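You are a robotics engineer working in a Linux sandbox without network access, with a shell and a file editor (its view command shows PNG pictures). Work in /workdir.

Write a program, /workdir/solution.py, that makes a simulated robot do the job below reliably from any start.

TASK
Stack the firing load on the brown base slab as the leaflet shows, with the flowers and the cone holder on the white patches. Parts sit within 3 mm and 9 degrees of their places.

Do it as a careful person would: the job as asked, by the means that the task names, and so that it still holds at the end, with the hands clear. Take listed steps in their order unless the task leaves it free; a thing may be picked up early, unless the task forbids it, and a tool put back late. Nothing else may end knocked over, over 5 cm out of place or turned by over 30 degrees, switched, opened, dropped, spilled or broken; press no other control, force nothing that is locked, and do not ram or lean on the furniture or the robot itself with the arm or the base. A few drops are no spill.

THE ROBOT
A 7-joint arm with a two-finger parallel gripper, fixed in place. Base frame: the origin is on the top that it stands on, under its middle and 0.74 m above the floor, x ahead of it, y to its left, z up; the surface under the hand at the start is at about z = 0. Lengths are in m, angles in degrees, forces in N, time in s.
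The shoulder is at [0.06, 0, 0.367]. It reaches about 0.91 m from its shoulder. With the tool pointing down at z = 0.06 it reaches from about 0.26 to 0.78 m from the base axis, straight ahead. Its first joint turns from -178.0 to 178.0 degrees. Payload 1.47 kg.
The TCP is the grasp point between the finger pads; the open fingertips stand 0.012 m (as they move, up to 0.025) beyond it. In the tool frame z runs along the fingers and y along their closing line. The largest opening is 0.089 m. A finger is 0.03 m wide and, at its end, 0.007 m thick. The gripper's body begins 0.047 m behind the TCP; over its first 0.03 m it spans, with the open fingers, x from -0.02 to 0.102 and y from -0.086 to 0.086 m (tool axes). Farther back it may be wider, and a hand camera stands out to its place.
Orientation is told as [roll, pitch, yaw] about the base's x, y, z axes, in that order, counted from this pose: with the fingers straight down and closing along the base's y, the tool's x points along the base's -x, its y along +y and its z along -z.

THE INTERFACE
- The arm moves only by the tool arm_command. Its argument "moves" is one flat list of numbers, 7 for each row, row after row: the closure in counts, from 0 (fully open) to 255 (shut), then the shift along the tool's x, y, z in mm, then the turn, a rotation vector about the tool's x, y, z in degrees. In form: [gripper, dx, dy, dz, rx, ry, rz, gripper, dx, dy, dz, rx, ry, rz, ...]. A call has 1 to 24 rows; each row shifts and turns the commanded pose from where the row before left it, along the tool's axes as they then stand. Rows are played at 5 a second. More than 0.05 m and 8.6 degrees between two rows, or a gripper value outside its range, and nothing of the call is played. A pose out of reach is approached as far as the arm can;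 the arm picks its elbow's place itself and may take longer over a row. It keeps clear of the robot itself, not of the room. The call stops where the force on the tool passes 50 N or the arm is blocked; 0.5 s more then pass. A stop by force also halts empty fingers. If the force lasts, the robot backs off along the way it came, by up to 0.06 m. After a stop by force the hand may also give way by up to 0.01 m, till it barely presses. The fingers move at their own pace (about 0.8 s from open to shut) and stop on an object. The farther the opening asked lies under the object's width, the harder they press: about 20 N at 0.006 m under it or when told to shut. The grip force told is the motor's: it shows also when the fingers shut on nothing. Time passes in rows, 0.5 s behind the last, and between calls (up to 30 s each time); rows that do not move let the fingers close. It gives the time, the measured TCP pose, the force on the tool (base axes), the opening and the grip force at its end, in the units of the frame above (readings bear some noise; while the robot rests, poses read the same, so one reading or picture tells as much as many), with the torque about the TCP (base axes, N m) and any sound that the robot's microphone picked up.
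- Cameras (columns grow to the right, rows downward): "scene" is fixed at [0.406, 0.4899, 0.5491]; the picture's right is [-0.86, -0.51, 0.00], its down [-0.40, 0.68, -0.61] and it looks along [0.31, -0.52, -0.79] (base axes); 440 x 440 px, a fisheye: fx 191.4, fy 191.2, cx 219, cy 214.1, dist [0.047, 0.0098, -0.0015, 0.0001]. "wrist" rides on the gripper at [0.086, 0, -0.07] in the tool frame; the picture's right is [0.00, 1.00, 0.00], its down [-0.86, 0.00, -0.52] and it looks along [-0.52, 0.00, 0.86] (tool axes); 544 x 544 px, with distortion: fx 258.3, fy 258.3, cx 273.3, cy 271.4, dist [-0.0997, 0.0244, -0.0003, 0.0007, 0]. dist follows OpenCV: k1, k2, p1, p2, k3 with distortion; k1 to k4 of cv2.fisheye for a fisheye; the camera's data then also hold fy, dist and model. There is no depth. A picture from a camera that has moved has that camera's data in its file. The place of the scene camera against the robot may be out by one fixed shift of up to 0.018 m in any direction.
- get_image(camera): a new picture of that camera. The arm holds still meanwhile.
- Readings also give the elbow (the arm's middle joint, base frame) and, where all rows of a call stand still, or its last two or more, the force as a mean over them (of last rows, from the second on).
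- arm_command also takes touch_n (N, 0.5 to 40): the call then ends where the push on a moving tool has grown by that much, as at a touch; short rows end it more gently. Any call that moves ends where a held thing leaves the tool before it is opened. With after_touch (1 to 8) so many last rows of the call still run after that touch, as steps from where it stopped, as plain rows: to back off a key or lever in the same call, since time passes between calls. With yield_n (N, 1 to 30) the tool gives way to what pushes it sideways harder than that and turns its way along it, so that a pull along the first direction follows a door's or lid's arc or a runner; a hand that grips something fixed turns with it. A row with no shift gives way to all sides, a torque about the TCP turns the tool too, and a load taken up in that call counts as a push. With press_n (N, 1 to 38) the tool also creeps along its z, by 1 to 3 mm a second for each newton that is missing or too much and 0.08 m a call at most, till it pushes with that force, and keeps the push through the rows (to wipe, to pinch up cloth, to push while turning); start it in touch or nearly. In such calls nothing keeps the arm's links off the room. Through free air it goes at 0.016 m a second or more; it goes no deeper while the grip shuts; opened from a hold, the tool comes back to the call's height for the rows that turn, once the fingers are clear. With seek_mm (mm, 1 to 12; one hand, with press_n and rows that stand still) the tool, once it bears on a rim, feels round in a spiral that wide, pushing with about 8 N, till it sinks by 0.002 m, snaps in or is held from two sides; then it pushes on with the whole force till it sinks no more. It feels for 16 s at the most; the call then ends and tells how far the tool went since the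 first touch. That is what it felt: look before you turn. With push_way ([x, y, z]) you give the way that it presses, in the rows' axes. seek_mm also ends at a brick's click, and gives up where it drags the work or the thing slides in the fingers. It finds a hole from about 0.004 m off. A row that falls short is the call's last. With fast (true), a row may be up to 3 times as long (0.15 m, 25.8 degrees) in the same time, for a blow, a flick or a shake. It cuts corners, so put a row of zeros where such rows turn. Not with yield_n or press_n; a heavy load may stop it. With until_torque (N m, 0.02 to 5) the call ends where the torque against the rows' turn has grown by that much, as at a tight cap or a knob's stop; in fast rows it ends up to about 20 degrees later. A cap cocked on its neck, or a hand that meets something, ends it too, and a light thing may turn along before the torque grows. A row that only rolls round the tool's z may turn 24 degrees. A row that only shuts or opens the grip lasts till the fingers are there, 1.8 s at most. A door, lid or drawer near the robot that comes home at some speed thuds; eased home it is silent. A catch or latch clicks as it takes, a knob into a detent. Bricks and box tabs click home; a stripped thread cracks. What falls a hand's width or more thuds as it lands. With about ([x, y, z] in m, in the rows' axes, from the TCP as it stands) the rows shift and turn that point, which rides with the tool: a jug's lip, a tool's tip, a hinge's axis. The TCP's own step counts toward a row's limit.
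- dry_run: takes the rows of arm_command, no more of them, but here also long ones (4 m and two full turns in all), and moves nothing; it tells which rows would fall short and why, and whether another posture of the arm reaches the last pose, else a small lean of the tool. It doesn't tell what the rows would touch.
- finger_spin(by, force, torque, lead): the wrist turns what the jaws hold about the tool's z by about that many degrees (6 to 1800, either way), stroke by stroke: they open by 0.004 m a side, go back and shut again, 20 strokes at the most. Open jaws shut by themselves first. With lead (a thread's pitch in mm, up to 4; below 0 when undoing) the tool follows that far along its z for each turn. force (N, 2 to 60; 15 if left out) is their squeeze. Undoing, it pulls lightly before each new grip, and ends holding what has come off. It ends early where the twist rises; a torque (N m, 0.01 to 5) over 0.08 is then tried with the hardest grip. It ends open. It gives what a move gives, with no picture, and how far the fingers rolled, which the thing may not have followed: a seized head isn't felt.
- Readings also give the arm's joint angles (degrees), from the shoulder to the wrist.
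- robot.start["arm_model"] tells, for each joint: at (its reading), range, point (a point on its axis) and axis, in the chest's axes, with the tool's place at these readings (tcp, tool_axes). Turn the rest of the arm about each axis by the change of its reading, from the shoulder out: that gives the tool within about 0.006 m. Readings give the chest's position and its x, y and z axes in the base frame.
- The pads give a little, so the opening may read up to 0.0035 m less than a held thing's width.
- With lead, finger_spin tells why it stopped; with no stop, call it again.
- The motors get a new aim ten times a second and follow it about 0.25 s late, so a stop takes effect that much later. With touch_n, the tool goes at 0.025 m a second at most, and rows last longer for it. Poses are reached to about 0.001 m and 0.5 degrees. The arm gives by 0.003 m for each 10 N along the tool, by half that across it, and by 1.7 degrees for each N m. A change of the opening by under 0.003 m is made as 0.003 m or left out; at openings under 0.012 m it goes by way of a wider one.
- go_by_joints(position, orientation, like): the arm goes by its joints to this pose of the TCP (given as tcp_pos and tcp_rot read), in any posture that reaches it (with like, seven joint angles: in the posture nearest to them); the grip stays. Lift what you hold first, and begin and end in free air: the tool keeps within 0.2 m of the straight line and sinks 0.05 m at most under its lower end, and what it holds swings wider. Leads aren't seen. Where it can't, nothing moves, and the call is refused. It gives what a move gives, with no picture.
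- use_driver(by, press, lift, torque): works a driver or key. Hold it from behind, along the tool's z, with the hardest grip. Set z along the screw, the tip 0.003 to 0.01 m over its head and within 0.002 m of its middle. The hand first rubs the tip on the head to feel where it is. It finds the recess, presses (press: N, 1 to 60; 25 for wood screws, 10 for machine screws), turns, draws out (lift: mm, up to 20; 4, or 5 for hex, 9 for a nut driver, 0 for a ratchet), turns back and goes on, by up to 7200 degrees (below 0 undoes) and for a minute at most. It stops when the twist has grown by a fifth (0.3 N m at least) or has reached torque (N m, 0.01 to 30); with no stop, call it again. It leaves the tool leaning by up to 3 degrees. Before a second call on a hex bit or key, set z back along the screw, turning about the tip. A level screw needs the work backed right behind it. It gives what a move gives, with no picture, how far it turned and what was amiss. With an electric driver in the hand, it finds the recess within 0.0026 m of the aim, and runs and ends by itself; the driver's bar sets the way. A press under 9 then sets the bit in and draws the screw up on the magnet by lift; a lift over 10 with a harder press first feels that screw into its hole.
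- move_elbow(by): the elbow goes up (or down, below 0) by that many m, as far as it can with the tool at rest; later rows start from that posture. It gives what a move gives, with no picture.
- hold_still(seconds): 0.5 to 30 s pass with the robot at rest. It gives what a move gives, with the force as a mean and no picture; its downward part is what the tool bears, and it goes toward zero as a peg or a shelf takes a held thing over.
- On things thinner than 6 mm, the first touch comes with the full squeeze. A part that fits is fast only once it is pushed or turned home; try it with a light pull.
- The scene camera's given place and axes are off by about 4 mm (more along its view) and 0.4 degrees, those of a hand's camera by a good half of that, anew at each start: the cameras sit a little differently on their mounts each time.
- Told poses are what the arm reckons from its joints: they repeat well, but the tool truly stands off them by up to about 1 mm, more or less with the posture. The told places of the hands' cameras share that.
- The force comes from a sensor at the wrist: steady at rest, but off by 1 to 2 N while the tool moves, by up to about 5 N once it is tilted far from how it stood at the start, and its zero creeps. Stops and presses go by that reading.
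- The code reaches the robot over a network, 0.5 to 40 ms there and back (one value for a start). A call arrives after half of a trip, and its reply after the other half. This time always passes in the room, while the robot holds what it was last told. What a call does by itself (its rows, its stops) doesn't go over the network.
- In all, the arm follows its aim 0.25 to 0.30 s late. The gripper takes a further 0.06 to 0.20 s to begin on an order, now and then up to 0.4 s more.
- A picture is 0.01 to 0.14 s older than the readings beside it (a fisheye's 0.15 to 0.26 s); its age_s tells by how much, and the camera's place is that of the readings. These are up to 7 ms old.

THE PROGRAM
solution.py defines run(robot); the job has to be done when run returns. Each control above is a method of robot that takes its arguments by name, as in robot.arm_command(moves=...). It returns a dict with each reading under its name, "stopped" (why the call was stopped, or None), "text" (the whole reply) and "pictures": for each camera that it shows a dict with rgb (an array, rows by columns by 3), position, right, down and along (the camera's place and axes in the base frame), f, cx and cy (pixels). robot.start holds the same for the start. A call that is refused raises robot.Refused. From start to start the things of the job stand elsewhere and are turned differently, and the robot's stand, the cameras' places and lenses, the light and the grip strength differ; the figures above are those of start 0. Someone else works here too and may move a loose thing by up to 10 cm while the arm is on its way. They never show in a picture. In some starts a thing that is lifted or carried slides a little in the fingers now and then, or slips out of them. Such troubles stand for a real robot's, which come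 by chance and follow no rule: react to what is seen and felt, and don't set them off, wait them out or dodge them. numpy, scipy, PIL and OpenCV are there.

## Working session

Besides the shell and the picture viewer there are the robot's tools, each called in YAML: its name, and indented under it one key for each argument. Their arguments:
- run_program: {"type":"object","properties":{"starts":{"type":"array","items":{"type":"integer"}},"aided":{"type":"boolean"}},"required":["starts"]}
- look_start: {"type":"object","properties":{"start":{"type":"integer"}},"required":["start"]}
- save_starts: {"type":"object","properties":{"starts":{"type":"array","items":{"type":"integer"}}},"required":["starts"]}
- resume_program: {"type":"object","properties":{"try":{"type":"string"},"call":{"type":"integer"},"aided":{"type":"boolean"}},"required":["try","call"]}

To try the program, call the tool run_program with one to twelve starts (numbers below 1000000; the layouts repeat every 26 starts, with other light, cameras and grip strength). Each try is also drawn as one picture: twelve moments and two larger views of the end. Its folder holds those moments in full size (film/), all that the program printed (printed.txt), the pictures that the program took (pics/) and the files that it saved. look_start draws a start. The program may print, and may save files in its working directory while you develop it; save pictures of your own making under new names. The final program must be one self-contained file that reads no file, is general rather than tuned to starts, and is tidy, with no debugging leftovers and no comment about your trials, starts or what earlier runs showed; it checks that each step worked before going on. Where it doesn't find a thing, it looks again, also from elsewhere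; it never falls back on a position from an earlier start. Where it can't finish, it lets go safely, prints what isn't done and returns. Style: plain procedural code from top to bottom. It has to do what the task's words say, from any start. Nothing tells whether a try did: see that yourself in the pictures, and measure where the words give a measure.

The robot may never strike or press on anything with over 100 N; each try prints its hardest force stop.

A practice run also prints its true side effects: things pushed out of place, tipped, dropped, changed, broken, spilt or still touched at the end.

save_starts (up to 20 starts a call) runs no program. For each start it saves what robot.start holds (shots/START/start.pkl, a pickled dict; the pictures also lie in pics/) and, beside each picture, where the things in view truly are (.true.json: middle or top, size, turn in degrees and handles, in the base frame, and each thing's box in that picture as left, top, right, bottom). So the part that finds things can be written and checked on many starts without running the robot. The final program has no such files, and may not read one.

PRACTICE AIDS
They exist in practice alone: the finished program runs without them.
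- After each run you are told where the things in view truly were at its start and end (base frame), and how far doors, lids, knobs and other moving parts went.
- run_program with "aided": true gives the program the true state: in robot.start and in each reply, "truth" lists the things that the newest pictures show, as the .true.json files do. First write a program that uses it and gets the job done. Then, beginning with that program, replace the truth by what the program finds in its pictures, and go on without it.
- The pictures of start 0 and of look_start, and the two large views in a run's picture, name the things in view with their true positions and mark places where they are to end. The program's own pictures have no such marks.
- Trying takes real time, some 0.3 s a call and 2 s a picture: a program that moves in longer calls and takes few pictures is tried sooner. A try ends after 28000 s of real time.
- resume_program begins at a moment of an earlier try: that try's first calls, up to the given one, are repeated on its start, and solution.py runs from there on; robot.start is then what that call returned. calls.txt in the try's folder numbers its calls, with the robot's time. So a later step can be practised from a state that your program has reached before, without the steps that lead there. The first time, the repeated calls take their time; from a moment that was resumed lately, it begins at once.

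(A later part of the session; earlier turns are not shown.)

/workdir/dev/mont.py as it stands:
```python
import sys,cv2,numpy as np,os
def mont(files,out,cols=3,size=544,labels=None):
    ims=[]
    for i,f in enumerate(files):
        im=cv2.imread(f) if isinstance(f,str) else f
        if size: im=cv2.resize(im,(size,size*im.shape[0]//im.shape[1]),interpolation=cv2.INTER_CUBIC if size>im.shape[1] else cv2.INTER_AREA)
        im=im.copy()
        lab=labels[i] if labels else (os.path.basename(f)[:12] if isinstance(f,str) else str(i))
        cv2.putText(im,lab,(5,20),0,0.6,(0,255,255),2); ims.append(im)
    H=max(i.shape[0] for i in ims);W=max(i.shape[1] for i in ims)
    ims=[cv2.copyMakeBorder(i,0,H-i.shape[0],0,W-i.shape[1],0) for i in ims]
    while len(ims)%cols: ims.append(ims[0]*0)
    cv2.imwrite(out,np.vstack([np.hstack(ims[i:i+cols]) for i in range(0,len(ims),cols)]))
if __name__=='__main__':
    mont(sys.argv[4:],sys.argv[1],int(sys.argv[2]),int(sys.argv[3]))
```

View /tmp/o.png

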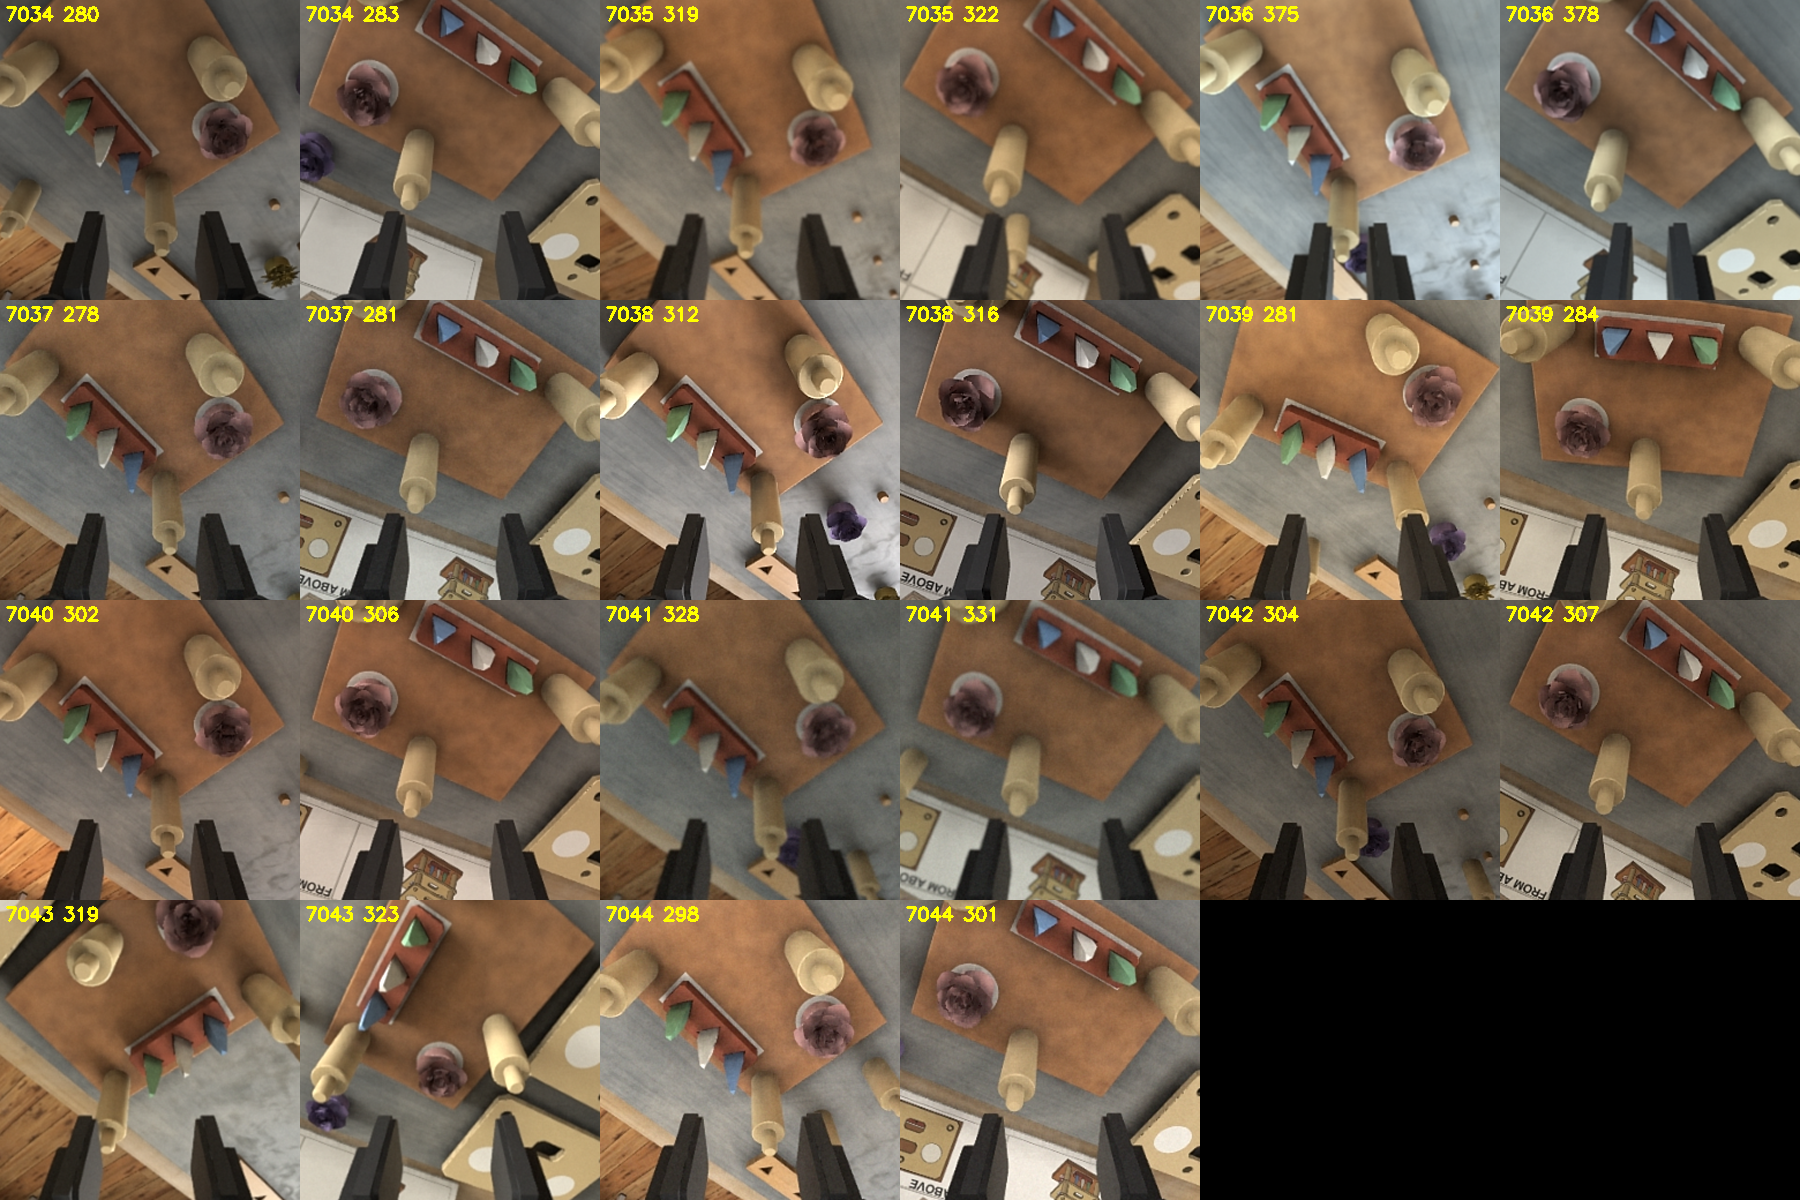

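View /tmp/o2.png

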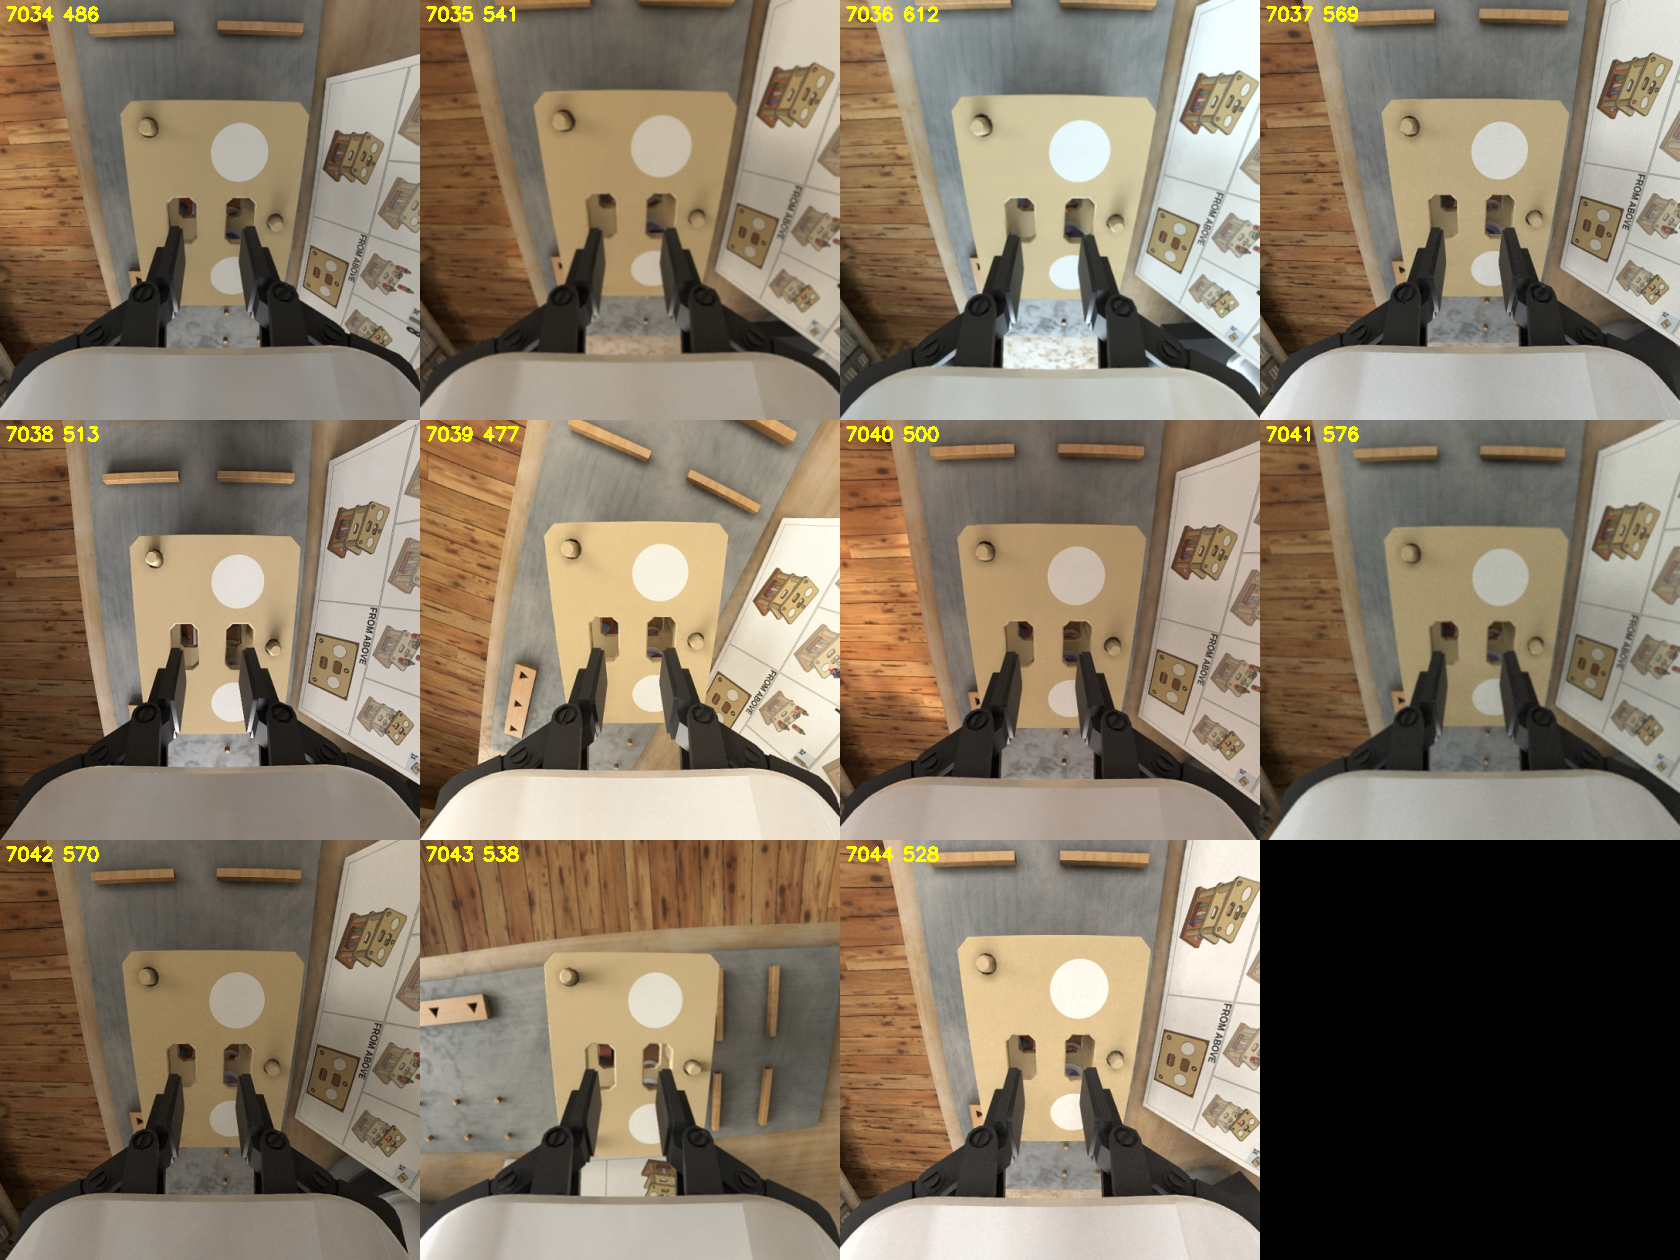

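```bash
cd /workdir && cat > /tmp/m5.py <<'E'
import cv2,sys
sys.path.insert(0,'/workdir/dev')
from mont import mont
L={7034:('459','462'),7035:('515','518'),7036:('585','588'),7037:('543','546'),7038:('487','491'),7039:('451','454'),7040:('473','476'),7041:('550','553'),7042:('544','547'),7043:('511','514'),7044:('502','505')}
fs=[];ls=[]
for s,pr in L.items():
    for k in pr:
        im=cv2.imread(f'/workdir/runs/058_start{s}/pics/{k}_wrist.png')
        fs.append(im[60:360,123:423]); ls.append(f"{s} {k}")
mont(fs,'/tmp/o3.png',6,300,ls)
E
python3 /tmp/m5.py && cmp solution.py runs/058_start7044/solution.py
```

```text
(no output)
```

View /tmp/o3.png

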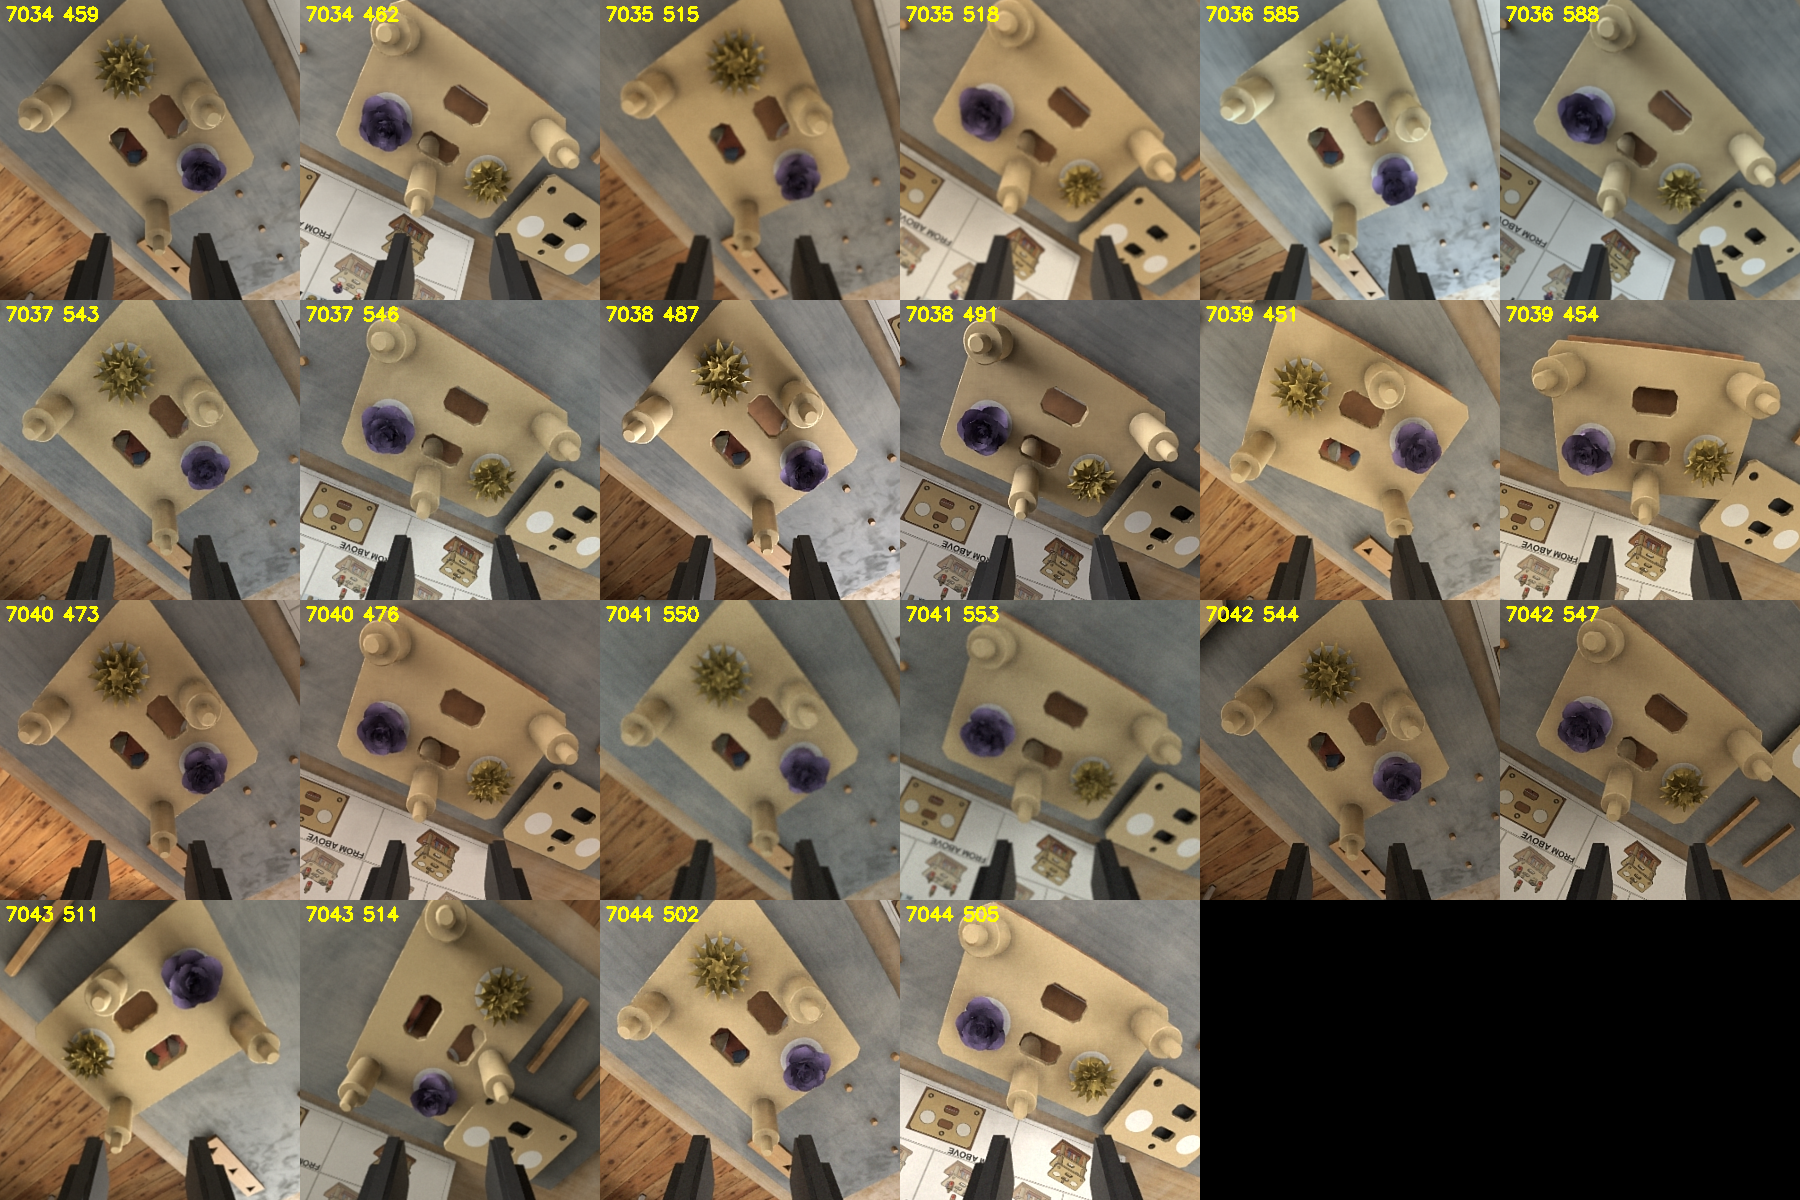

